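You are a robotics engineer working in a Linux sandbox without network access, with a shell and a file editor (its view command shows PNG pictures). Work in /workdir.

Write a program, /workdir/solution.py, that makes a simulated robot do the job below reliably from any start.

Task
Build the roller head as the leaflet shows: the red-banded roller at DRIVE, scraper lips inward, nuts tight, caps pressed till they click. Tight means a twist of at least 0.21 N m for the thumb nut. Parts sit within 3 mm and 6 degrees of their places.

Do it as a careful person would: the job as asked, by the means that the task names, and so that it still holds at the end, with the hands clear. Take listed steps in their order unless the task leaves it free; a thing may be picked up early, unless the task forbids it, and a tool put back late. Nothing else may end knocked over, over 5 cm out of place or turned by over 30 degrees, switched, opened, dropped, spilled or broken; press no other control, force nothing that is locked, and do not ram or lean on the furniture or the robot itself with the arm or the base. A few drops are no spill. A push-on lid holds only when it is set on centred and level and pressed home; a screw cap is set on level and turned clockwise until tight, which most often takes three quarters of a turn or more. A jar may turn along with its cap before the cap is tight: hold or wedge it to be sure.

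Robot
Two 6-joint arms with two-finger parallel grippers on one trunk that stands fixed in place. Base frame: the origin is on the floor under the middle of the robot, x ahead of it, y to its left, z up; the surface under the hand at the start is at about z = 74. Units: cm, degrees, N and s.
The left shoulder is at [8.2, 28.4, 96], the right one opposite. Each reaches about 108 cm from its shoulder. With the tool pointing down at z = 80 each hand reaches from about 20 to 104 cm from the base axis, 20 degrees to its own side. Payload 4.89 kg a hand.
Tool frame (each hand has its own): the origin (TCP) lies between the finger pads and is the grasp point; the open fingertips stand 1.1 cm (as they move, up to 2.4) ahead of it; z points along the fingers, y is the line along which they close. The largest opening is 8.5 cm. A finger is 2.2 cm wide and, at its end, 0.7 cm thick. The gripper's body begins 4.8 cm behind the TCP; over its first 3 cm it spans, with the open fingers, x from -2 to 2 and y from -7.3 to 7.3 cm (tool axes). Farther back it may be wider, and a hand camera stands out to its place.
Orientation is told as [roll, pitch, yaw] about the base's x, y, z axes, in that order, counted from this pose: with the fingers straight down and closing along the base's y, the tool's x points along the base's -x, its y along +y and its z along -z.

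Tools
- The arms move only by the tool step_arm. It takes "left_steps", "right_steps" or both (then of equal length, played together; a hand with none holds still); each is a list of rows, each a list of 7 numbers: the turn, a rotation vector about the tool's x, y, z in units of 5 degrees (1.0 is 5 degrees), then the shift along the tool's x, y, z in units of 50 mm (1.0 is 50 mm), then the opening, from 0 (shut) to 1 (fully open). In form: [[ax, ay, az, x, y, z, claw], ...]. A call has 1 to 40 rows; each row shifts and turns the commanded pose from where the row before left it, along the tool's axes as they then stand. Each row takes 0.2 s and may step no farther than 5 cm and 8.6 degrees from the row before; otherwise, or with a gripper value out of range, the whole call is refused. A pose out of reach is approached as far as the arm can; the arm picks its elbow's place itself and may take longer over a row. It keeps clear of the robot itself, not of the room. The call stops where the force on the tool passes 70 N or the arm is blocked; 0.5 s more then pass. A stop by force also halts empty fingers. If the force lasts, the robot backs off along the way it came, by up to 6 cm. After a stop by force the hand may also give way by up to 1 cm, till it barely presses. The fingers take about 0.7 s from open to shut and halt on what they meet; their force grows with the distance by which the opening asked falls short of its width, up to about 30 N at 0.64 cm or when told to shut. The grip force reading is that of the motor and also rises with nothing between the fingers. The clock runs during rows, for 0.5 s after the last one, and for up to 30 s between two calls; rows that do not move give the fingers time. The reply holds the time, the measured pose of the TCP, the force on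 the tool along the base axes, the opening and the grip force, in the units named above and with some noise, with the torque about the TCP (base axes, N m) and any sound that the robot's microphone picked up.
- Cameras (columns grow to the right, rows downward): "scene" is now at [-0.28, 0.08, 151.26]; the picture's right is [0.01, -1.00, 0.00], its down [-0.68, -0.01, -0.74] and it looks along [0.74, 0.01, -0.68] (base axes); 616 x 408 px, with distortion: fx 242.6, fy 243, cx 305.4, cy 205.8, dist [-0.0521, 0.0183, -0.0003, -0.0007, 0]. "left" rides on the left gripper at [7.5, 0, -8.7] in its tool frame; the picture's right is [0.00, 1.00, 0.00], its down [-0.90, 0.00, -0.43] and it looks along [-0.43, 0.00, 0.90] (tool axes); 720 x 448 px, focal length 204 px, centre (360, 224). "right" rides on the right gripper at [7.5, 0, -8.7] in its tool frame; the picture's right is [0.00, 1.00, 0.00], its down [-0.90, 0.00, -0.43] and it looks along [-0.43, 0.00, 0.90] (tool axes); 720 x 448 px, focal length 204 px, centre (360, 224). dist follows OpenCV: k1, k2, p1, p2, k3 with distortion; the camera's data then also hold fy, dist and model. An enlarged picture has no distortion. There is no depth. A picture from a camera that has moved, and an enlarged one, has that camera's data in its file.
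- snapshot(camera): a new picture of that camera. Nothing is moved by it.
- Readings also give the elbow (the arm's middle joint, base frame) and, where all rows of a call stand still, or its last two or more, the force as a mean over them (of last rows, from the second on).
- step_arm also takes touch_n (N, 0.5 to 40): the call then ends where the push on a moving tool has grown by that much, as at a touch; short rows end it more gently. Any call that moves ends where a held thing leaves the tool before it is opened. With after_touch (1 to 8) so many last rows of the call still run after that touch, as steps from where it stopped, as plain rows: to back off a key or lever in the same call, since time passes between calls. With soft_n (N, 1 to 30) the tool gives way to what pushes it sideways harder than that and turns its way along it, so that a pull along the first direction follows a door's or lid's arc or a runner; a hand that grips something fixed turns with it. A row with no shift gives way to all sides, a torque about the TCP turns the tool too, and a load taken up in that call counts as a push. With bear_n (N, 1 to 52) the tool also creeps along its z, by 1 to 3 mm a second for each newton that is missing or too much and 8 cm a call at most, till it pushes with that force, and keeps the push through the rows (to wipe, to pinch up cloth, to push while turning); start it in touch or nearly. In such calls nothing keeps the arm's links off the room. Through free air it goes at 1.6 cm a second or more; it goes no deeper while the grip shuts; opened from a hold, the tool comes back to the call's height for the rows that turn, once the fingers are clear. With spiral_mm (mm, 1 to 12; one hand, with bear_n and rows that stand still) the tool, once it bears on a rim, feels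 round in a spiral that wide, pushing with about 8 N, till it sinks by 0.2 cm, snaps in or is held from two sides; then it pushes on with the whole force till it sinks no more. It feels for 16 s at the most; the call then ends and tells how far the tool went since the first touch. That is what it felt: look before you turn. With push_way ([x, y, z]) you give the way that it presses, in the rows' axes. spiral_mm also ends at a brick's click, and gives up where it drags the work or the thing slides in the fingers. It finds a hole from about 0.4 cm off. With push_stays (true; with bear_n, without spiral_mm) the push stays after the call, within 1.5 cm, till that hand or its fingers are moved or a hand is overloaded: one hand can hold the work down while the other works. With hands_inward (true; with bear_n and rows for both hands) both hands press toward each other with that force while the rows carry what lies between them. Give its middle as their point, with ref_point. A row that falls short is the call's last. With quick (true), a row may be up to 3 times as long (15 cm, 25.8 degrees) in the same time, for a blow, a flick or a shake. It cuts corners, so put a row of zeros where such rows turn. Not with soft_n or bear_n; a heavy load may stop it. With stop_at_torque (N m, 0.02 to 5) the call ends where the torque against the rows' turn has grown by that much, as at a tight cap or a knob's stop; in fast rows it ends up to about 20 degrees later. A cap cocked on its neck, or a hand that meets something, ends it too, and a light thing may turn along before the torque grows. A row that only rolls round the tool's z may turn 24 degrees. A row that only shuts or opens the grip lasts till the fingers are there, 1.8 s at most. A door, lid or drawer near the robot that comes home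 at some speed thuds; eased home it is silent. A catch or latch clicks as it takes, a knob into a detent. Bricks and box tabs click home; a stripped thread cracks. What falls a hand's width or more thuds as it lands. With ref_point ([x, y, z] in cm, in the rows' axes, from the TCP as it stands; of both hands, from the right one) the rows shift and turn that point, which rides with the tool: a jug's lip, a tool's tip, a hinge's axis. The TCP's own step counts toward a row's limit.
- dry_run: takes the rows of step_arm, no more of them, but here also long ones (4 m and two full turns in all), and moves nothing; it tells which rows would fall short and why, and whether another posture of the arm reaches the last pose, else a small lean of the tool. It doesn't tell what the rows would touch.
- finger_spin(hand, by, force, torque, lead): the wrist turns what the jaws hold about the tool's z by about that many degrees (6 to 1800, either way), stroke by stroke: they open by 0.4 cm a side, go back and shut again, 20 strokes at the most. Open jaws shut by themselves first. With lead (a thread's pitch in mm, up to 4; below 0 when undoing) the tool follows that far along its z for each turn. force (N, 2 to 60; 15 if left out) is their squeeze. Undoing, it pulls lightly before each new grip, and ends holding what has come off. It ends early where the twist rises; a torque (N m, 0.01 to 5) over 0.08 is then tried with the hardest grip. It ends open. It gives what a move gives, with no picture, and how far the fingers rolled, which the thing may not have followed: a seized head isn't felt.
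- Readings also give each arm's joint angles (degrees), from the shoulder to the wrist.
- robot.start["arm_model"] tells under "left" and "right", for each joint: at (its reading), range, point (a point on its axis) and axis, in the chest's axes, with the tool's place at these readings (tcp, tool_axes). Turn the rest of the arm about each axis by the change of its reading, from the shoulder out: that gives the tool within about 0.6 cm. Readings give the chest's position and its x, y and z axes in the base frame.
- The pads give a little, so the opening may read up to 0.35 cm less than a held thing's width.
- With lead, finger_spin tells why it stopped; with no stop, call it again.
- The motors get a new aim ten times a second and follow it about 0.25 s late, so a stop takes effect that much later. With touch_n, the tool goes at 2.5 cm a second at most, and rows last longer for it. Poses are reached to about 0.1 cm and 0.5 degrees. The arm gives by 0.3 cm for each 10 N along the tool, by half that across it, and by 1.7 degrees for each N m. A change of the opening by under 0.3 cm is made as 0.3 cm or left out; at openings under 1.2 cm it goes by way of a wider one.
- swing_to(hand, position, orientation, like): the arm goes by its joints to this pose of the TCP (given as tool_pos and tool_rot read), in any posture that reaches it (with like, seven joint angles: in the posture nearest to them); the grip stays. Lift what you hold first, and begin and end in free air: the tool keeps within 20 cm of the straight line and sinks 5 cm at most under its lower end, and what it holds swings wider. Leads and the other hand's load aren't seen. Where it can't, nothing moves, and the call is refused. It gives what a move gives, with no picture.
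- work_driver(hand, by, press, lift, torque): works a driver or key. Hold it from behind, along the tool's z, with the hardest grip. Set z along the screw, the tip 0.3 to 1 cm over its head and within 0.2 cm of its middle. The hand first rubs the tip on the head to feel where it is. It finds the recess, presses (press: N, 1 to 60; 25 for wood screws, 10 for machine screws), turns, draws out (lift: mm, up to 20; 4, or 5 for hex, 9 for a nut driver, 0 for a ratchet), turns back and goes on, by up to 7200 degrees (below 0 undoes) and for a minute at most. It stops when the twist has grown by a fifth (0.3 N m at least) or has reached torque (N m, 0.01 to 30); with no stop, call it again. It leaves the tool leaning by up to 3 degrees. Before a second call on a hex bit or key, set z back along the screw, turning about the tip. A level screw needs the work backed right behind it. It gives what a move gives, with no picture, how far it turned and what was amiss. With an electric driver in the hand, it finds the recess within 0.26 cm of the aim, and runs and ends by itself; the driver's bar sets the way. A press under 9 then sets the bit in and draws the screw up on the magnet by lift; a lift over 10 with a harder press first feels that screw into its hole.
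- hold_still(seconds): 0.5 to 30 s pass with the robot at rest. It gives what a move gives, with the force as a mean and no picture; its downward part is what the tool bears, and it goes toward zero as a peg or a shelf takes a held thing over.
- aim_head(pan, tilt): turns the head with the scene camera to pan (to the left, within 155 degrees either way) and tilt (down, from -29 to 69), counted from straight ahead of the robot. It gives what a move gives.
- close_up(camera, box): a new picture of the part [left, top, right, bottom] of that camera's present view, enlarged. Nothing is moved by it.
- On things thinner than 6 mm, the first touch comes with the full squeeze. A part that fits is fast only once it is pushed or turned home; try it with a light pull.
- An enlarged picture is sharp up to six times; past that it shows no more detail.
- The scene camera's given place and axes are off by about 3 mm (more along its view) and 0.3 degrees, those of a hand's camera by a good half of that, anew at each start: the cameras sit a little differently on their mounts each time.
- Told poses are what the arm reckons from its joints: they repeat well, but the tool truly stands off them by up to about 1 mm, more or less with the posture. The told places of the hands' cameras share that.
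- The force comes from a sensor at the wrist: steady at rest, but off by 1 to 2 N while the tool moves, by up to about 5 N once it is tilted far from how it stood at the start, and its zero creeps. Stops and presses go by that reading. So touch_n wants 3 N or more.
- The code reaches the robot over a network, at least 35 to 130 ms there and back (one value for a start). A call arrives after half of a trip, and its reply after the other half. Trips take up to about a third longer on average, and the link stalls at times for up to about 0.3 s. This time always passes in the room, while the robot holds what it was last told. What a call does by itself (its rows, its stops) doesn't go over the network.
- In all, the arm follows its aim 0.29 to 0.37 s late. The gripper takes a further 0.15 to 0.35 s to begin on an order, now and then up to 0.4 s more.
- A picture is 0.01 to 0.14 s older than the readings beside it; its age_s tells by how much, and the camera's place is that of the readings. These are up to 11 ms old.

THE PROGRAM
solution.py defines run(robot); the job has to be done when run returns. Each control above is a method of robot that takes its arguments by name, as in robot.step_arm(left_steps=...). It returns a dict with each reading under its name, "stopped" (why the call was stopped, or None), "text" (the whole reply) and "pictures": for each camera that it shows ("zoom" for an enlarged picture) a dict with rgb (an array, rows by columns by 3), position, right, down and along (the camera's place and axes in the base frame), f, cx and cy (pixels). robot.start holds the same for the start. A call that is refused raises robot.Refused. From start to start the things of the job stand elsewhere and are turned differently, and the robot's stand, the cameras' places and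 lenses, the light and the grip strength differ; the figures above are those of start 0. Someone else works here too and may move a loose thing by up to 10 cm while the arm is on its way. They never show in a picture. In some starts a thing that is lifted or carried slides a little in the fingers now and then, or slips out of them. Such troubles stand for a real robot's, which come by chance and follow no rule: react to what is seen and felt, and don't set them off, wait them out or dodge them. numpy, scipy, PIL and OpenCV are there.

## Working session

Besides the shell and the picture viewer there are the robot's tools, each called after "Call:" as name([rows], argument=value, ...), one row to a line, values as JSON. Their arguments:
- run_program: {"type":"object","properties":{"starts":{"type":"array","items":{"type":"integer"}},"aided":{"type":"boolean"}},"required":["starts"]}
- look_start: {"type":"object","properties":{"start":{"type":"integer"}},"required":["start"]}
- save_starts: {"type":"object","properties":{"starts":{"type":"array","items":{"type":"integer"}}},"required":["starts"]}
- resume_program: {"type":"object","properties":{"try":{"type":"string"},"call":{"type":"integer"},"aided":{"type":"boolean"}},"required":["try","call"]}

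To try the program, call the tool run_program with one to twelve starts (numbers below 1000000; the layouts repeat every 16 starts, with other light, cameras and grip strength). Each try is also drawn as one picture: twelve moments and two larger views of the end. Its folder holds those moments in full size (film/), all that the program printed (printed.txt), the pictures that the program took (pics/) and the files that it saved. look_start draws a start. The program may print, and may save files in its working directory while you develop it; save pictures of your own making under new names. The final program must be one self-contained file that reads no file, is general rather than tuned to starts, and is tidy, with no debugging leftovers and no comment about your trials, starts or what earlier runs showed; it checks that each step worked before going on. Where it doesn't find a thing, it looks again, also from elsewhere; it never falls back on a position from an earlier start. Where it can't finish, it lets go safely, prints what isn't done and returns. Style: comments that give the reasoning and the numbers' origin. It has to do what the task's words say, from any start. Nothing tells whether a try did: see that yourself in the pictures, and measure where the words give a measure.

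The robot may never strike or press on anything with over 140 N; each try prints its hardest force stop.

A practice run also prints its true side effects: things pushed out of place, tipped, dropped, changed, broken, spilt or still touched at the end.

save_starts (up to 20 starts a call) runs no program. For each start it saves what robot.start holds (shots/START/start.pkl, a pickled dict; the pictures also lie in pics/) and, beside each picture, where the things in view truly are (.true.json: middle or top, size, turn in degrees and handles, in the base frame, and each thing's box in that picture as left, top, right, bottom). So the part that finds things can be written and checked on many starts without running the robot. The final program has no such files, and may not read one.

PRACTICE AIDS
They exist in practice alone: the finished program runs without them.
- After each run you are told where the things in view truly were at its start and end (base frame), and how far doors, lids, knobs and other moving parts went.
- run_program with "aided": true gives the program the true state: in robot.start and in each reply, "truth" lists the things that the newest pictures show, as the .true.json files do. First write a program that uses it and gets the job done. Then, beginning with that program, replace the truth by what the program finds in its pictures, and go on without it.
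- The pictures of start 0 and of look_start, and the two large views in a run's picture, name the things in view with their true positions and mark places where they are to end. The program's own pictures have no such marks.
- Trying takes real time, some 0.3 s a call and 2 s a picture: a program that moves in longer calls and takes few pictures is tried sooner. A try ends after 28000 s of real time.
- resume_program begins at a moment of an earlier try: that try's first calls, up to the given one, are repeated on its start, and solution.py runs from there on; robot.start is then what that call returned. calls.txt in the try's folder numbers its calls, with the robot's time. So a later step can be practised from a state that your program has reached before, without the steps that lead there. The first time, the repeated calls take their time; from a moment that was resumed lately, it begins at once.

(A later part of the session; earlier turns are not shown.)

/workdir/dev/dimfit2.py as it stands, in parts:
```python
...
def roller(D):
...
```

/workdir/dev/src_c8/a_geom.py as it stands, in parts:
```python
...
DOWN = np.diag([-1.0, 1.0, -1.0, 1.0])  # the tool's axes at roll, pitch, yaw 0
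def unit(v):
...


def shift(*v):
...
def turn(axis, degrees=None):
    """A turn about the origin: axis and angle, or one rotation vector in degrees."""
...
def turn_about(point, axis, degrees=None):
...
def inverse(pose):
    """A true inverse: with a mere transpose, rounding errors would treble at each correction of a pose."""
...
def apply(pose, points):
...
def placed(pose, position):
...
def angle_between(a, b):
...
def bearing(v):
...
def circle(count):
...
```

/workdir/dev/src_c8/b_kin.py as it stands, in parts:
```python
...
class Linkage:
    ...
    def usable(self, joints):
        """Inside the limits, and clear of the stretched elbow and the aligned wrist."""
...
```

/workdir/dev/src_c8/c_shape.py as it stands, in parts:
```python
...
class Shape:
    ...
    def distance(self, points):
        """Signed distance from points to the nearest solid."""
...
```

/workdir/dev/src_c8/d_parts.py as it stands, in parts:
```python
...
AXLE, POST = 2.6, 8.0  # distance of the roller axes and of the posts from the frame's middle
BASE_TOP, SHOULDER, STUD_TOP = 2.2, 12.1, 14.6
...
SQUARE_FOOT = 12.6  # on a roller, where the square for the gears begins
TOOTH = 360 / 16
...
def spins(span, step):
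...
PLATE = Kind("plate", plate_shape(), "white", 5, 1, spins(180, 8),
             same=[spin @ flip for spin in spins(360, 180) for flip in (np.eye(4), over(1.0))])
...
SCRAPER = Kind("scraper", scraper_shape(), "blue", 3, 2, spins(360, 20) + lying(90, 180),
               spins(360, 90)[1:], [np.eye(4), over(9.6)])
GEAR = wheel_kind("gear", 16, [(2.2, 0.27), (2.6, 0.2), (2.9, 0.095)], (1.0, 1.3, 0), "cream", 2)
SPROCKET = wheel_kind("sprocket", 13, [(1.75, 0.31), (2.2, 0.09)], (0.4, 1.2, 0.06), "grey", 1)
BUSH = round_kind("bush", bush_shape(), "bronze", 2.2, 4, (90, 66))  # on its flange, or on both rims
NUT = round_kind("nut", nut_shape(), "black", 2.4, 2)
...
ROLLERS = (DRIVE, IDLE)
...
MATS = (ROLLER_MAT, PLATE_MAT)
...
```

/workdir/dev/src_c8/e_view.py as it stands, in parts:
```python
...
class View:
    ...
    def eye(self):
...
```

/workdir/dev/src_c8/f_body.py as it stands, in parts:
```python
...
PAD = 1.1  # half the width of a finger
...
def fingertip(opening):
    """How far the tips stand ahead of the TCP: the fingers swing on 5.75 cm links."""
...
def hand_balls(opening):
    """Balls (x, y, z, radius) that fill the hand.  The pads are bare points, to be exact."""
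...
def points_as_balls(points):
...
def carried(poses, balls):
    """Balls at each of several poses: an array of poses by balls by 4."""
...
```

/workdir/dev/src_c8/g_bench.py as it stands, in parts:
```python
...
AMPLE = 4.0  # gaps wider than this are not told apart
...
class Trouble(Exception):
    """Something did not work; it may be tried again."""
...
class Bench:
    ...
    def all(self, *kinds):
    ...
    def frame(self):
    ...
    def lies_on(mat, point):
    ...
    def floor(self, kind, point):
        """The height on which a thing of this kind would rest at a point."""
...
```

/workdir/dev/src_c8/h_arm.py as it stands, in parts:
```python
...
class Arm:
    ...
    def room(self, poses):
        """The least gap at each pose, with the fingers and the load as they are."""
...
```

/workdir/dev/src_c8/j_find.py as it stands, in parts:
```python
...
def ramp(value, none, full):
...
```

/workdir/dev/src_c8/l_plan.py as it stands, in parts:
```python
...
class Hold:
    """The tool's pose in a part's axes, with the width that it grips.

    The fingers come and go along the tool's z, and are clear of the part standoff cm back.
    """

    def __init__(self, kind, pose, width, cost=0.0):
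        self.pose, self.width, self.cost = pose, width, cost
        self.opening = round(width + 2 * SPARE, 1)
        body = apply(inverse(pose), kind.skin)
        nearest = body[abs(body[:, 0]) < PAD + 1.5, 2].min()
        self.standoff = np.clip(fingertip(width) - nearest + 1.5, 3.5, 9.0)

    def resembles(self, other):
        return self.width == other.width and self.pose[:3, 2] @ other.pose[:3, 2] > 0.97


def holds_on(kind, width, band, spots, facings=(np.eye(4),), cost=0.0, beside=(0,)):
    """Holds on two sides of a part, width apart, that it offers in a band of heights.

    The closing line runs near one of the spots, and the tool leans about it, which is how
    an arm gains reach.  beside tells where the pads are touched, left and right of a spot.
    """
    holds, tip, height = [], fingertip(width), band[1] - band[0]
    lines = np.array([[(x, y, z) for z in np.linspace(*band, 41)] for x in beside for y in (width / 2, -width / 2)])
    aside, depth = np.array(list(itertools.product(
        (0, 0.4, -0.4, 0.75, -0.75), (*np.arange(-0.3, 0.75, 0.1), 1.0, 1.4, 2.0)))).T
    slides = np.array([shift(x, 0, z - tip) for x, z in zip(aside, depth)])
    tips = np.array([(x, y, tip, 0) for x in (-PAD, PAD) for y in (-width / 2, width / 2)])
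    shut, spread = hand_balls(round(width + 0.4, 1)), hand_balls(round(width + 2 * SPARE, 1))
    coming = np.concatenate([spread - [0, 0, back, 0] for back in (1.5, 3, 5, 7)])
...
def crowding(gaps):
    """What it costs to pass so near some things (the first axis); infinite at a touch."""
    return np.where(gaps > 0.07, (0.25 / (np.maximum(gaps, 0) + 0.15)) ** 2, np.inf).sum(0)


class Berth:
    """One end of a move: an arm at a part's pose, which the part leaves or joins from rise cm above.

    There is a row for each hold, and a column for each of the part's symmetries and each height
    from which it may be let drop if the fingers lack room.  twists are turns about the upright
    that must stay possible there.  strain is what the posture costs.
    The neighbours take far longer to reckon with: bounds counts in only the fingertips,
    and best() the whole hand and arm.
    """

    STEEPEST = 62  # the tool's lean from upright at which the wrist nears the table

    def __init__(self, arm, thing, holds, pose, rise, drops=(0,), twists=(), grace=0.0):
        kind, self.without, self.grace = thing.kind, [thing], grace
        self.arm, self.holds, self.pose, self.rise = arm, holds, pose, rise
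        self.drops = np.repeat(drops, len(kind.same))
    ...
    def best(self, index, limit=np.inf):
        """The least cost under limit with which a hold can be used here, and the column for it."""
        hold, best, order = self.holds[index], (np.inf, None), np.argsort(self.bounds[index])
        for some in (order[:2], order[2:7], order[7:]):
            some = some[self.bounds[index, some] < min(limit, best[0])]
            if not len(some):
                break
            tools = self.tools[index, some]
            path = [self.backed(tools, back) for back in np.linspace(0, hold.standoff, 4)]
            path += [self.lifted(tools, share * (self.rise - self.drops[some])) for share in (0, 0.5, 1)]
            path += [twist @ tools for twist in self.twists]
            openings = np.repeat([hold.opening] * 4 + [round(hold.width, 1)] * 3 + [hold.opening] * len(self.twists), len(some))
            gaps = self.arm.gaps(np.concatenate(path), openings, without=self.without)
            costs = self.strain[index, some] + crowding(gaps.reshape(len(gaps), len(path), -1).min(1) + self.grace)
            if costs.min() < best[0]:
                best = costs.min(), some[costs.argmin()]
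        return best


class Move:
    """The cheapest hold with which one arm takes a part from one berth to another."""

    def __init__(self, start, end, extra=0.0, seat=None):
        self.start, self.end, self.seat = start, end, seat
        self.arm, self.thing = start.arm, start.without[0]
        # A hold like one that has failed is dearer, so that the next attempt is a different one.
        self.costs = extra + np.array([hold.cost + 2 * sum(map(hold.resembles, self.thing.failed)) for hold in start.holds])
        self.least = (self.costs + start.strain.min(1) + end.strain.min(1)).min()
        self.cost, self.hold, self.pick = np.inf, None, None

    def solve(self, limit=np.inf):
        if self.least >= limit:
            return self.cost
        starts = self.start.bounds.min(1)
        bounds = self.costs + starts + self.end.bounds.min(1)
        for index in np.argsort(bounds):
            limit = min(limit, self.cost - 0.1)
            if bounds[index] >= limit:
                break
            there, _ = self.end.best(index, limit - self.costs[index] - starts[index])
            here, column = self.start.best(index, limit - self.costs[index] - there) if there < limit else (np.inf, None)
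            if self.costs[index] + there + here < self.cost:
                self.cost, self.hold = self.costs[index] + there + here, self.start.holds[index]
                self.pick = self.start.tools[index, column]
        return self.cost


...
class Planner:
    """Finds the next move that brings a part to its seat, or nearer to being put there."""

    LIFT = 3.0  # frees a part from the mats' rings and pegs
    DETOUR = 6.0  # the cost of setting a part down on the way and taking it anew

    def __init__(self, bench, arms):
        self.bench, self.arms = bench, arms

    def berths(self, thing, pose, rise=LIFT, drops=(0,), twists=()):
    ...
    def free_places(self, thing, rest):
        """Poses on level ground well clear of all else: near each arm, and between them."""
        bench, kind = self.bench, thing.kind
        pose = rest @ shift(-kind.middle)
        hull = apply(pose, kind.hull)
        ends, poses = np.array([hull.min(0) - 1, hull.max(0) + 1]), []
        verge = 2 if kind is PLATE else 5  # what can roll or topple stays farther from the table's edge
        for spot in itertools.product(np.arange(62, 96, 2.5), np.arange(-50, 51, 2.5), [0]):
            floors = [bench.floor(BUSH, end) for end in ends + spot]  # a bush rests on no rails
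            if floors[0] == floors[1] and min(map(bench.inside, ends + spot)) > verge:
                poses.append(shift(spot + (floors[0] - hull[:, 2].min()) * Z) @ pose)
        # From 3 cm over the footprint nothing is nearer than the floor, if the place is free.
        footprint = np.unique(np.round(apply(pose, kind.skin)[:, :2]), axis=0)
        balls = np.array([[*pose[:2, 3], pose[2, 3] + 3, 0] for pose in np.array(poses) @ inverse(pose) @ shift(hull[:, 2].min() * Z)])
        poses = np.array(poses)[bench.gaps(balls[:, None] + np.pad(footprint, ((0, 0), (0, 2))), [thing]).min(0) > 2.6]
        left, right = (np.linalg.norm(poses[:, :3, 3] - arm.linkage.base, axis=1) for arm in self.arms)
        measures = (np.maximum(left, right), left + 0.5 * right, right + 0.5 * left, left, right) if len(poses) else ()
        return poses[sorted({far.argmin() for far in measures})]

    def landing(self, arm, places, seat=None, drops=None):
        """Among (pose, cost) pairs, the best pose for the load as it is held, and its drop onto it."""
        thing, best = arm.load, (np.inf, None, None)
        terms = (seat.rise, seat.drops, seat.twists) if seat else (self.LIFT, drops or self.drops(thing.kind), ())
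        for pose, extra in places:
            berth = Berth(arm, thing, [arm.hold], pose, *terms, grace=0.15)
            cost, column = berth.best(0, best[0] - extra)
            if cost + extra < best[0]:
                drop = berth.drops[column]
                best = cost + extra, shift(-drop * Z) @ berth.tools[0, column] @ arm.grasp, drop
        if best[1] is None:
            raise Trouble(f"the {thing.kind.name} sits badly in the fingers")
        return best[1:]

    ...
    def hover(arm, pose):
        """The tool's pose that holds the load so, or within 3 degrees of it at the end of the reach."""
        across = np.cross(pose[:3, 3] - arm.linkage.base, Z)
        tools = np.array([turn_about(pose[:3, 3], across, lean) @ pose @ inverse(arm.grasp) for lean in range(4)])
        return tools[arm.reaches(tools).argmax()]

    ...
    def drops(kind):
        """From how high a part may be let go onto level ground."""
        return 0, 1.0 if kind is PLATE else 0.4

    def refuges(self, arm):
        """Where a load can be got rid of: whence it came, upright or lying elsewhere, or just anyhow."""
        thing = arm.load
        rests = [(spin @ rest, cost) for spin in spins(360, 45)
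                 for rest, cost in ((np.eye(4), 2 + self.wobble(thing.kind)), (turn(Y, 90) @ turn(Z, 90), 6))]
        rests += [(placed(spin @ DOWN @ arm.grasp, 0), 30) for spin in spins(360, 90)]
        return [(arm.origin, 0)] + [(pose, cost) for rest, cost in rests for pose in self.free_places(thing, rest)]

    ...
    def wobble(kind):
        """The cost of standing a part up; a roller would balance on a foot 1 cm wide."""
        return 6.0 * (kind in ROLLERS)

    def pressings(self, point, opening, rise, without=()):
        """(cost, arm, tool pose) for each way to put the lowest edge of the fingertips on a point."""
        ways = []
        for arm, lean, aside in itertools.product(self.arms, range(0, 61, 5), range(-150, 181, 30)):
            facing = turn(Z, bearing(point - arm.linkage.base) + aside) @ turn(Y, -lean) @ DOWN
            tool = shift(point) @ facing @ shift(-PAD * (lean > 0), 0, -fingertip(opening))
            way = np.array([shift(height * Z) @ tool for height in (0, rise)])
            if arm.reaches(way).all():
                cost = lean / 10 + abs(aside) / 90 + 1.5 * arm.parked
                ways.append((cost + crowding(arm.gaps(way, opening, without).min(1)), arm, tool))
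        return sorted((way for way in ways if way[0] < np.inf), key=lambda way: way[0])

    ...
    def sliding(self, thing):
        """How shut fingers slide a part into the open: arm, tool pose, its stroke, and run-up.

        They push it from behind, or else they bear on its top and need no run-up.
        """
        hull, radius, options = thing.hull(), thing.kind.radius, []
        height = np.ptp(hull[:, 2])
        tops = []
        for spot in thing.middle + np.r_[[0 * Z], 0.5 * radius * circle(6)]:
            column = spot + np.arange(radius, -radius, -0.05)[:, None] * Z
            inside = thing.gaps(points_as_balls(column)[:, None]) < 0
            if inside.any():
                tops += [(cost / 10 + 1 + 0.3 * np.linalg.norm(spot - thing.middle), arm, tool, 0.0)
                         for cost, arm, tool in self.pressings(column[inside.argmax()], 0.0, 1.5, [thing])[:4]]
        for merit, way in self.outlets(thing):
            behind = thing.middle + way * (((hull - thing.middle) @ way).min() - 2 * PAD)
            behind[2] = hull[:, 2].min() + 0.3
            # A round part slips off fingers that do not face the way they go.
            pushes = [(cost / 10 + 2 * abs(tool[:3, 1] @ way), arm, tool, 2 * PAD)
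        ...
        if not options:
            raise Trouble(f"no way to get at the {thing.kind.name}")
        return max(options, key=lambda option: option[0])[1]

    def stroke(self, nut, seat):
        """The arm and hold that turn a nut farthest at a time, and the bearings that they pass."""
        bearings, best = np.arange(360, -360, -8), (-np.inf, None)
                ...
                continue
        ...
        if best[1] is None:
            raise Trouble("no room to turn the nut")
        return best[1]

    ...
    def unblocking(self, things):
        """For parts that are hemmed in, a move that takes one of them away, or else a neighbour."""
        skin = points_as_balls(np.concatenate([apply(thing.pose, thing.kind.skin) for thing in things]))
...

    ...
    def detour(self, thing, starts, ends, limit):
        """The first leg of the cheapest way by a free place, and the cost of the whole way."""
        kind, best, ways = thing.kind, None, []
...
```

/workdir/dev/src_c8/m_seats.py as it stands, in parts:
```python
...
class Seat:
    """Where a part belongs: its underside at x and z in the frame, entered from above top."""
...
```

```bash
cd /workdir; cat > dev/l_plan_new.py <<'E'

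# ---------------------------------------------------------------------------
# Choosing a grasp that works at both ends of a move
#
# Costs only rank what is possible.  One unit is about as bad as leaning the tool by
# 30 degrees, or as passing something at 1 mm.
# ---------------------------------------------------------------------------

SPARE = 0.55  # how far each finger stands off a part before it shuts and after it opens
TOUCH = 0.07  # a gap under this may be a touch, as the tool stands off its told pose by so much


class Hold:
    """The tool's pose in a part's axes, with the width that it grips.

    The fingers come and go along the tool's z, and are clear of the part standoff cm back.
    """

    def __init__(self, kind, pose, width, cost=0.0):
        self.pose, self.width, self.cost = pose, width, cost
        self.opening = round(width + 2 * SPARE, 1)
        body = apply(inverse(pose), kind.skin)
        nearest = body[abs(body[:, 0]) < PAD + 1.5, 2].min()
        self.standoff = np.clip(fingertip(width) - nearest + 1.5, 3.5, 9.0)

    def resembles(self, other):
        return self.width == other.width and self.pose[:3, 2] @ other.pose[:3, 2] > 0.97


def holds_on(kind, width, band, spots, facings=(np.eye(4),), cost=0.0, beside=(0,)):
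    """Holds on two sides of a part, width apart, that it offers in a band of heights.

    The closing line runs near one of the spots, and the tool leans about it, which is how
    an arm gains reach.  beside tells where the pads are touched, left and right of a spot.
    """
    holds, tip, height = [], fingertip(width), band[1] - band[0]
    contacts = np.array([[(x, y, z) for z in np.linspace(*band, 41)]
                         for x in beside for y in (width / 2, -width / 2)])
    aside, depth = np.array(list(itertools.product(
        (0, 0.4, -0.4, 0.75, -0.75), (*np.arange(-0.3, 0.75, 0.1), 1.0, 1.4, 2.0)))).T
    slides = np.array([shift(x, 0, z - tip) for x, z in zip(aside, depth)])
    tips = np.array([(x, y, tip, 0) for x in (-PAD, PAD) for y in (-width / 2, width / 2)])
    shut, spread = hand_balls(round(width + 0.4, 1)), hand_balls(round(width + 2 * SPARE, 1))
    swept = np.concatenate([shut] + [spread - [0, 0, back, 0] for back in (1.5, 3, 5, 7)])
    either_end = kind.same[:, 2, 2].min() < 0
    leans = range(-90, 91, 10) if either_end else range(-180, 180, 10)
    for spot, facing, lean in itertools.product(spots, facings, leans):
        upright = shift(*spot[:2], 0) @ turn(Z, bearing(facing[:3, 0]))
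        base = shift(spot) @ facing @ turn(Y, lean) @ DOWN
        x, _, z = np.moveaxis(apply(inverse(base) @ upright, contacts) - slides[:, None, None, :3, 3], -1, 0)
        # A line of contact that runs along the tips' edge has to lie well behind it, or it rolls out.
        edge = tip - 0.03 - 0.3 * ramp(abs(np.sin(np.radians(lean))), 0.6, 1) * (kind is not PLATE)
        # How much of the shortest line of contact is on the pads; more than their width is no gain.
        on_pads = (abs(x) < PAD - 0.1) & (z < edge) & (z > tip - 3.6)
        covered = on_pads.mean(2).min(1) * height / min(height, 2 * PAD)
        costs = cost + 8 * np.maximum(0.85 - covered, 0) ** 2
        costs += 0.6 * abs(aside) + 0.3 * np.maximum(0.7 - depth, 0)
        # A dearer hold is worth keeping only if its tips stay farther from some floor.
        poses, shallowest = base @ slides, np.full(3, np.inf)
        forward = np.sign((inverse(upright) @ base)[:3, 2].round(3))
        reaches = (carried(inverse(upright) @ poses, tips)[..., :3] * forward).max(1)
        for index in np.argsort(costs):
            if covered[index] > 0.27 and (reaches[index] < shallowest - TOUCH).any():
                balls = carried(poses[index, None], swept)[0]
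                gaps = kind.shape.distance(balls[:, :3]) - balls[:, 3]
                if (gaps > np.where(balls[:, 3] > 0, 0.4, 0.1)).all():  # only the pads may come close
                    holds.append(Hold(kind, poses[index], width, costs[index]))
                    shallowest = np.minimum(shallowest, reaches[index])
    return holds


@functools.lru_cache(maxsize=None)
def holds_of(kind):
    """All holds of a kind, but for those that its symmetry gives.  The sizes are the shapes'."""
    if kind in ROLLERS:  # by the shaft or by the barrel
        return (holds_on(kind, 1.2, (10.6, SQUARE_FOOT), [11.6 * Z])
                + holds_on(kind, 5.0, (1.7, 10.5), [z * Z for z in (6.5, 8.0, 9.3)], cost=1.0))
    if kind is SCRAPER:  # by its flanks, or across the lip
        return (holds_on(kind, 2.0, (0, 9.6), [z * Z for z in (6.0, 8.2)], spins(360, 180))
                + holds_on(kind, 3.76, (0, 9.6), [(0.88, 0, 8.6)], [turn(Z, 90), turn(Z, -90)], 3.0))
    if kind is PLATE:  # a skew grip bites on two opposite edges; it serves only to gain reach
        spots = [(x, 0, 0.5) for x in (0, 2.6, -2.6, 7.3, -7.3)]
        return [hold for skew in (0, 8, -8, 12, -12, 15, -15)
                for hold in holds_on(kind, 5.4, (0, 1.0), spots, [turn(X, skew)], abs(skew) / 2, (-0.3, 0.3))]
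    if kind is GEAR:  # best with each pad on two teeth, so that it cannot rock
        astride = [turn(Z, TOOTH / 2) @ spin for spin in spins(90, TOOTH)]
        return (holds_on(kind, 5.75, (0, 1.0), [0.5 * Z], astride, beside=(-0.55, 0.55))
                + holds_on(kind, 5.8, (0, 1.0), [0.5 * Z], spins(90, TOOTH), 3.0))
    if kind is SPROCKET:  # by its hub, or by its teeth when the hub is underneath
        return (holds_on(kind, 2.4, (0.4, 1.35), [0.9 * Z], spins(90, 15))
                + holds_on(kind, 4.35, (0, 0.4), [0.2 * Z], spins(90, 30), 6.0))
    if kind is BUSH:
        return holds_on(kind, 2.6, (1.0, 1.8), [1.4 * Z])
    if kind is NUT:
        return holds_on(kind, 2.8, (0.5, 1.5), [1.0 * Z])
    return holds_on(kind, 1.8, (0, 1.2), [0.6 * Z])


def crowding(gaps):
    """What it costs to pass so near some things (the first axis); infinite at a touch."""
    return np.where(gaps > TOUCH, (0.25 / (np.maximum(gaps, 0) + 0.15)) ** 2, np.inf).sum(0)


def backed(tools, backs):
    """Tool poses drawn back along their own z."""
    tools = tools.copy()
    tools[..., :3, 3] -= np.asarray(backs)[..., None] * tools[..., :3, 2]
    return tools


def lifted(tools, rises):
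    tools = tools.copy()
    tools[..., 2, 3] += rises
    return tools


class Berth:
    """One end of a move: an arm at a part's pose, which the part leaves or joins from rise cm above.

    There is a row for each hold, and a column for each of the part's symmetries and each height
    from which it may be let drop if the fingers lack room.  twists are turns about the upright
    that must stay possible there.  strain is what the posture costs.  The neighbours take far
    longer to reckon with: bounds counts in only the fingertips, and best() the whole arm.
    """

    STEEPEST = 62  # the tool's lean from upright at which the wrist nears the table

    def __init__(self, arm, thing, holds, pose, rise, drops=(0,), twists=(), grace=0.0):
        self.arm, self.thing, self.holds = arm, thing, holds
        self.pose, self.rise, self.grace = pose, rise, grace
        kind = thing.kind
        self.drops = np.repeat(drops, len(kind.same))
        self.twists = [turn_about(pose[:3, 3], Z, twist) for twist in twists]
        likes = np.tile(pose @ kind.same, (len(drops), 1, 1))
        self.tools = lifted(likes @ np.array([hold.pose for hold in holds])[:, None], self.drops)
        lean = np.degrees(np.arccos(np.clip(-self.tools[..., 2, 2], -1, 1)))
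        index = np.nonzero(lean < self.STEEPEST)
        tools, drops = self.tools[index], self.drops[index[1]]
        backs = np.array([hold.standoff for hold in holds])[index[0]]
        joints = arm.linkage.joints([tools, backed(tools, backs), lifted(tools, rise - drops),
                                     *(twist @ tools for twist in self.twists)])
        # Near a limit there would be no room left to correct the aim.
        elbow, yaw, roll = joints[..., 2], abs(joints[..., 4] - 90), abs(joints[..., 5])
        costs = 3 * (ramp(elbow, 42, 14) ** 2 + 2 * ramp(elbow, 17, 14)
                     + ramp(yaw, 45, 68) ** 2 + ramp(roll, 140, 171) ** 2).max(0)
        costs += (lean[index] / 30) ** 2 + roll[0] / 600 + (drops > 0) * (3 + drops)
        # Weight beside the grip pries a part round between the pads, and a roller is heavy.
        lever = np.linalg.norm((backed(tools, -1.5)[:, :3, 3] - apply(pose, kind.middle))[:, :2], axis=1)
        costs += (lever / 3) ** 2 + 25 * ramp(lever, 3.5, 5) * (kind in ROLLERS)
        self.strain = np.full(self.tools.shape[:2], np.inf)
        self.strain[index] = np.where(arm.linkage.usable(joints).all(0), costs, np.inf)

    @functools.cached_property
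    def bounds(self):
        bounds, widths = self.strain.copy(), np.array([round(hold.width, 1) for hold in self.holds])
        for width in np.unique(widths):
            index = np.isfinite(bounds) & (widths == width)[:, None]
            tips = hand_balls(width)[hand_balls(width)[:, 2] == fingertip(width)]
            if index.any():
                gaps = self.arm.bench.gaps(carried(self.tools[index], tips), [self.thing])
                bounds[index] += crowding(gaps + self.grace)
        return bounds

    def best(self, index, limit=np.inf):
        """The least cost under limit with which a hold can be used here, and the column for it."""
        hold, best, order = self.holds[index], (np.inf, None), np.argsort(self.bounds[index])
        for some in (order[:2], order[2:7], order[7:]):
            some = some[self.bounds[index, some] < min(limit, best[0])]
            if not len(some):
                break
            tools = self.tools[index, some]
            empty = [backed(tools, back) for back in np.linspace(0, hold.standoff, 4)]
            empty += [twist @ tools for twist in self.twists]
            laden = [lifted(tools, share * (self.rise - self.drops[some])) for share in (0, 0.5, 1)]
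            openings = [hold.opening] * len(empty) + [round(hold.width, 1)] * len(laden)
            gaps = self.arm.gaps(np.concatenate(empty + laden), np.repeat(openings, len(some)), [self.thing])
            gaps = gaps.reshape(len(gaps), len(openings), -1).min(1)
            costs = self.strain[index, some] + crowding(gaps + self.grace)
            if costs.min() < best[0]:
                best = costs.min(), some[costs.argmin()]
        return best


class Move:
    """The cheapest hold with which one arm takes a part from one berth to another."""

    def __init__(self, start, end, extra=0.0, seat=None):
        self.start, self.end, self.seat = start, end, seat
        self.arm, self.thing = start.arm, start.thing
        # A hold like one that has failed is dearer, so that the next attempt is a different one.
        self.costs = extra + np.array([hold.cost + 2 * sum(map(hold.resembles, self.thing.failed))
                                       for hold in start.holds])
        self.least = (self.costs + start.strain.min(1) + end.strain.min(1)).min()
        self.cost, self.hold, self.pick = np.inf, None, None

    def solve(self, limit=np.inf):
        """Tries the holds in the order of their bounds, till none can cost less than limit."""
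        if self.least >= limit:
            return self.cost
        starts = self.start.bounds.min(1)
        bounds = self.costs + starts + self.end.bounds.min(1)
        for index in np.argsort(bounds):
            limit = min(limit, self.cost - 0.1)
            if bounds[index] >= limit:
                break
            there, _ = self.end.best(index, limit - self.costs[index] - starts[index])
            if there < limit:
                here, column = self.start.best(index, limit - self.costs[index] - there)
                if self.costs[index] + there + here < self.cost:
                    self.cost, self.hold = self.costs[index] + there + here, self.start.holds[index]
                    self.pick = self.start.tools[index, column]
        return self.cost


def cheapest(moves, limit=np.inf):
    best = None
    for move in sorted(moves, key=lambda move: move.least):
        if move.solve(limit) < limit:
            best, limit = move, move.cost
    return best


class Planner:
    """Finds the next move that brings a part to its seat, or nearer to being put there."""

    LIFT = 3.0  # frees a part from the mats' rings and pegs, which stand 2 cm high
    DETOUR = 6.0  # the cost of setting a part down on the way and taking it anew

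    def __init__(self, bench, arms):
        self.bench, self.arms = bench, arms

    # ----- moves -----

    def berths(self, thing, pose, rise=LIFT, drops=(0,), twists=()):
        return [Berth(arm, thing, holds_of(thing.kind), pose, rise, drops, twists) for arm in self.arms]

    def pickups(self, thing):
        """The berths where a part lies.  It has to go up farther if a shaft or stud passes through it."""
        bench, rise = self.bench, self.LIFT
        tips = [apply(bench.frame.pose, [x, 0, STUD_TOP]) for x in (POST, -POST)]
        tips += [apply(roller.pose, roller.kind.height * Z) for roller in bench.all(*ROLLERS) if roller.built]
        for tip in tips:
            if thing.gaps(points_as_balls(tip - np.arange(0, 12, 0.3)[:, None] * Z)[None])[0] < 0:
                rise = max(rise, tip[2] - thing.hull()[:, 2].min() + Seat.HOVER)
        return self.berths(thing, thing.pose, rise)

    def free_places(self, thing, rest):
        """Poses on level ground well clear of all else: near each arm, and between them."""
        bench, kind = self.bench, thing.kind
        pose = rest @ shift(-kind.middle)
        hull = apply(pose, kind.hull)
        ends, spots = np.array([hull.min(0) - 1, hull.max(0) + 1]), []
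        verge = 2 if kind is PLATE else 5  # what can roll or topple stays farther from the table's edge
        for spot in itertools.product(np.arange(62, 96, 2.5), np.arange(-50, 51, 2.5), [0]):  # in easy reach
            floors = [bench.floor(BUSH, end) for end in ends + spot]  # a bush rests on no rails
            if floors[0] == floors[1] and min(map(bench.inside, ends + spot)) > verge:
                spots.append(spot + floors[0] * Z)
        spots = np.array(spots)
        # From 3 cm over the footprint nothing is nearer than the floor, if the place is free.
        footprint = np.unique(np.round(apply(pose, kind.skin) * [1, 1, 0]), axis=0)
        balls = np.pad(spots[:, None] + footprint + 3 * Z, ((0, 0), (0, 0), (0, 1)))
        spots = spots[bench.gaps(balls, [thing]).min(0) > 2.6]
        if not len(spots):
            return []
        poses = np.array([shift(spot - hull[:, 2].min() * Z) @ pose for spot in spots])
        left, right = (np.linalg.norm(poses[:, :3, 3] - arm.linkage.base, axis=1) for arm in self.arms)
        measures = np.maximum(left, right), left + 0.5 * right, right + 0.5 * left, left, right
        return poses[sorted({far.argmin() for far in measures})]

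    @staticmethod
    def drops(kind):
        """From how high a part may be let go onto level ground."""
        return 0, 1.0 if kind is PLATE else 0.4

    @staticmethod
    def wobble(kind):
        """The cost of standing a part up; a roller would balance on a foot 1 cm wide."""
        return 6.0 * (kind in ROLLERS)

    def next_move(self, things, seats):
        """The best move for one of these parts: straight to a seat, or to a place on the way."""
        # Parts near the frame go first: they get harder to reach as it is built up.
        apart = np.array([np.linalg.norm(thing.middle - self.bench.frame.middle) / 5 for thing in things])
        extra = dict(zip(things, np.minimum(apart - apart.min(), 4)))
        starts = {thing: self.pickups(thing) for thing in things}
        ends = {(thing, seat): self.berths(thing, seat.pose(), seat.rise, seat.drops, seat.twists)
                for thing in things for seat in seats}
        best = cheapest([Move(*pair, extra[thing], seat)
                         for thing, seat in ends for pair in zip(starts[thing], ends[thing, seat])])
        limit = (best.cost if best else 80) - self.DETOUR
        for thing in things if limit > 4 else ():  # two moves hardly ever cost less than 4
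            goals = [end for seat in seats for end in ends[thing, seat]]
            detour, cost = self.detour(thing, starts[thing], goals, limit - extra[thing])
            if detour:
                best, limit = detour, cost + extra[thing]
        return best

    def detour(self, thing, starts, ends, limit):
        """The first leg of the cheapest way by a free place, and the cost of the whole way."""
        kind, best, ways = thing.kind, None, []
        rests = spins({PLATE: 180, SCRAPER: 360}.get(kind, 30), 30)
        if thing.tilt > 45:  # it may have to be laid down once more, pointing another way
            # By its sizes, a wheel that is let go on its rim at under 77 degrees falls over, hub up.
            side = turn(Y, 68 if kind in (GEAR, SPROCKET) else 90) @ turn(Z, 90)
            rests += [spin @ side for spin in spins(360, 45)]
        for rest in rests:
            upright = rest[2, 2] > 0.5
            # A stop that leads to no seat may still bring the part nearer to upright.
            blind = 30 + 10 * (not upright) if thing.tilt > (45 if upright else 135) else np.inf
            for pose in self.free_places(thing, rest):
                stops = self.berths(thing, pose, drops=self.drops(kind))
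                there = [Move(*pair, upright * self.wobble(kind)) for pair in zip(starts, stops)]
                onward = [Move(*pair) for pair in zip(itertools.cycle(self.berths(thing, pose)), ends)]
                least = min(move.least for move in there) + min(blind, *(move.least for move in onward))
                ways.append((least, blind, there, onward))
        for least, blind, there, onward in sorted(ways, key=lambda way: way[0]):
            first = least < limit - 1 and cheapest(there, limit)
            if first:
                second = cheapest(onward, limit - first.cost)
                cost = first.cost + (second.cost if second else blind)
                if cost < limit:
                    best, limit = first, cost
        return best, limit

    def clearing(self, thing):
        """The move that lays a part on a free place, the same side up."""
        starts, drops = self.pickups(thing), self.drops(thing.kind)
        rest = min(thing.kind.rests, key=lambda rest: angle_between(rest[2, :3], thing.pose[2, :3]))
        places = [pose for spin in spins(360, 45) for pose in self.free_places(thing, spin @ rest)]
        return cheapest([Move(*pair) for pose in places
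                         for pair in zip(starts, self.berths(thing, pose, drops=drops))])

    def unblocking(self, things):
        """For parts that are hemmed in, a move that takes one of them away, or else a neighbour."""
        skin = points_as_balls(np.concatenate([apply(thing.pose, thing.kind.skin) for thing in things]))
        gaps = {other: other.gaps(skin[None])[0] for other in self.bench.things if other.loose}
        moves = (self.clearing(other) for other in sorted(gaps, key=gaps.get) if gaps[other] < 2.5)
        return next(filter(None, moves), None)

    # ----- with the part in the fingers -----

    def landing(self, arm, places, seat=None, drops=None):
        """Among (pose, cost) pairs, the best pose for the load as it is held, and its drop onto it."""
        thing, best = arm.load, (np.inf, None, None)
        terms = (seat.rise, seat.drops, seat.twists) if seat else (self.LIFT, drops or self.drops(thing.kind))
        for pose, extra in places:
            # The grace keeps a tight plan from failing on the 1 mm by which a grasp differs from it.
            berth = Berth(arm, thing, [arm.hold], pose, *terms, grace=0.15)
            cost, column = berth.best(0, best[0] - extra)
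            if cost + extra < best[0]:
                drop = berth.drops[column]
                best = cost + extra, shift(-drop * Z) @ berth.tools[0, column] @ arm.grasp, drop
        if best[1] is None:
            raise Trouble(f"the {thing.kind.name} sits badly in the fingers")
        return best[1:]

    @staticmethod
    def hover(arm, pose):
        """The tool's pose that holds the load so, or within 3 degrees of it at the end of the reach."""
        across, tool = np.cross(pose[:3, 3] - arm.linkage.base, Z), pose @ inverse(arm.grasp)
        tools = np.array([turn_about(pose[:3, 3], across, lean) @ tool for lean in range(4)])
        return tools[arm.reaches(tools).argmax()]

    def refuges(self, arm):
        """Where a load can be got rid of: whence it came, upright or lying elsewhere, or just anyhow."""
        thing = arm.load
        rests = [(spin @ rest, cost) for spin in spins(360, 45)
                 for rest, cost in ((np.eye(4), 2 + self.wobble(thing.kind)), (turn(Y, 90) @ turn(Z, 90), 6))]
        rests += [(placed(spin @ DOWN @ arm.grasp, 0), 30) for spin in spins(360, 90)]
        places = [(pose, cost) for rest, cost in rests for pose in self.free_places(thing, rest)]
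        return [(arm.origin, 0)] + places

    # ----- pressing, sliding and screwing -----

    def pressings(self, point, opening, rise, without=()):
        """(cost, arm, tool pose) for each way to put the lowest edge of the fingertips on a point."""
        ways = []
        for arm, lean, aside in itertools.product(self.arms, range(0, 61, 5), range(-150, 181, 30)):
            facing = turn(Z, bearing(point - arm.linkage.base) + aside) @ turn(Y, -lean) @ DOWN
            tool = shift(point) @ facing @ shift(-PAD * (lean > 0), 0, -fingertip(opening))
            way = np.array([shift(height * Z) @ tool for height in (0, rise)])
            if arm.reaches(way).all():
                cost = lean / 10 + abs(aside) / 90 + 1.5 * arm.parked
                ways.append((cost + crowding(arm.gaps(way, opening, without).min(1)), arm, tool))
        return sorted((way for way in ways if way[0] < np.inf), key=lambda way: way[0])

    def outlets(self, thing):
        """(merit, direction) for each way that a part can slide 5 cm; room and nearness count."""
        bench, skin = self.bench, points_as_balls(apply(thing.pose, thing.kind.skin))
        skin = skin[skin[:, 2] > skin[:, 2].min() + 0.3]  # the rest is as near to its floor wherever it goes
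        others = [thing, *(mat for mat in bench.all(*MATS) if bench.lies_on(mat, thing.middle))]
        sides = thing.pose[:3, :3].T * np.ptp(thing.kind.hull, axis=0)[:, None]
        lengthwise = max(sides, key=lambda side: np.hypot(*side[:2]))
        for way in apply(turn(Z, bearing(lengthwise)), circle(12)):
            path = np.array([shift(far * way) for far in range(6)])
            rooms = bench.gaps(carried(path, skin), others)[1:].min(0, initial=AMPLE)
            merit = rooms.mean() + rooms[-1] / 2 - 0.5 * way @ unit(thing.middle * [1, 1, 0])
            for place, tried in thing.slid:  # what has left it where it was is not done again
                merit -= 3 * ramp(way @ tried, 0.5, 1) * (np.linalg.norm(place - thing.middle) < 1.5)
            on_table = bench.inside(thing.middle + 5 * way) > thing.kind.radius + 2
            if on_table and rooms.min() >= min(0, rooms[0] - 0.1):
                yield merit, way

    def sliding(self, thing):
        """How shut fingers slide a part into the open: the arm, the tool's pose, stroke and run-up.

        They push it from behind, or else they bear on its top and need no run-up.
        """
        hull, radius, tops, options = thing.hull(), thing.kind.radius, [], []
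        for offset in np.r_[[0 * Z], 0.5 * radius * circle(6)]:
            column = thing.middle + offset + np.arange(radius, -radius, -0.05)[:, None] * Z
            inside = column[thing.gaps(points_as_balls(column)[:, None]) < 0]
            if len(inside):
                tops += [(cost / 10 + 1 + 0.3 * np.linalg.norm(offset), arm, tool, 0.0)
                         for cost, arm, tool in self.pressings(inside[0], 0.0, 1.5, [thing])[:4]]
        for merit, way in self.outlets(thing):
            behind = thing.middle + way * (((hull - thing.middle) @ way).min() - 2 * PAD)
            behind[2] = hull[:, 2].min() + 0.3
            # A round part slips off fingers that do not face the way they go.
            pushes = [(cost / 10 + 2 * abs(tool[:3, 1] @ way), arm, tool, 2 * PAD)
                      for cost, arm, tool in self.pressings(behind, 0.0, np.ptp(hull[:, 2]) + 1.5)]
            for cost, arm, tool, run_up in sorted(tops + pushes, key=lambda option: option[0])[:12]:
                path = np.array([shift(far * way) @ tool for far in np.arange(0, 5.1 + run_up, 0.5)])
                free = arm.reaches(path) & (arm.gaps(path, 0.0, [thing]).min(0) > TOUCH)
                far = 0.5 * (np.append(free, False).argmin() - 1)
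                if far > run_up + 1:
                    options.append((merit - cost + (far - run_up) / 2, (arm, tool, far * way, run_up)))
        if not options:
            raise Trouble(f"no way to get at the {thing.kind.name}")
        return max(options, key=lambda option: option[0])[1]

    def stroke(self, nut, seat):
        """The arm and hold that turn a nut farthest at a time, and the bearings that they pass."""
        bearings, best = np.arange(360, -360, -8), (-np.inf, None)
        for arm, hold in itertools.product(self.arms, holds_of(NUT)):
            lean = angle_between(hold.pose[:3, 2], -Z)
            merit = -3 * lean - 100 * hold.cost - 20 * arm.parked  # in degrees of stroke, of 240 at most
            if lean > 45 or merit + 240 < best[0]:
                continue
            tools = shift(seat.pose()[:3, 3]) @ np.array(spins(-360, -8)) @ hold.pose
            high = lifted(tools, seat.depth)
            joints = arm.linkage.joints([tools, high, backed(high, hold.standoff)])
            free = (arm.linkage.usable(joints) & (joints[..., 2] > 22)).all(0)
            if free.any():
                free[free] = arm.gaps(tools[free], hold.opening, [nut]).min(0) > 0.25
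            for is_free, run in itertools.groupby(zip(np.tile(free, 2), bearings), key=lambda pair: pair[0]):
                run = [angle for _, angle in run][:31]
                if is_free and len(run) > 4 and merit + run[0] - run[-1] > best[0]:
                    best = merit + run[0] - run[-1], (arm, hold, np.array(run))
        if best[1] is None:
            raise Trouble("no room to turn the nut")
        return best[1]
E
awk 'length>110' dev/l_plan_new.py
```

```text
(no output)
```

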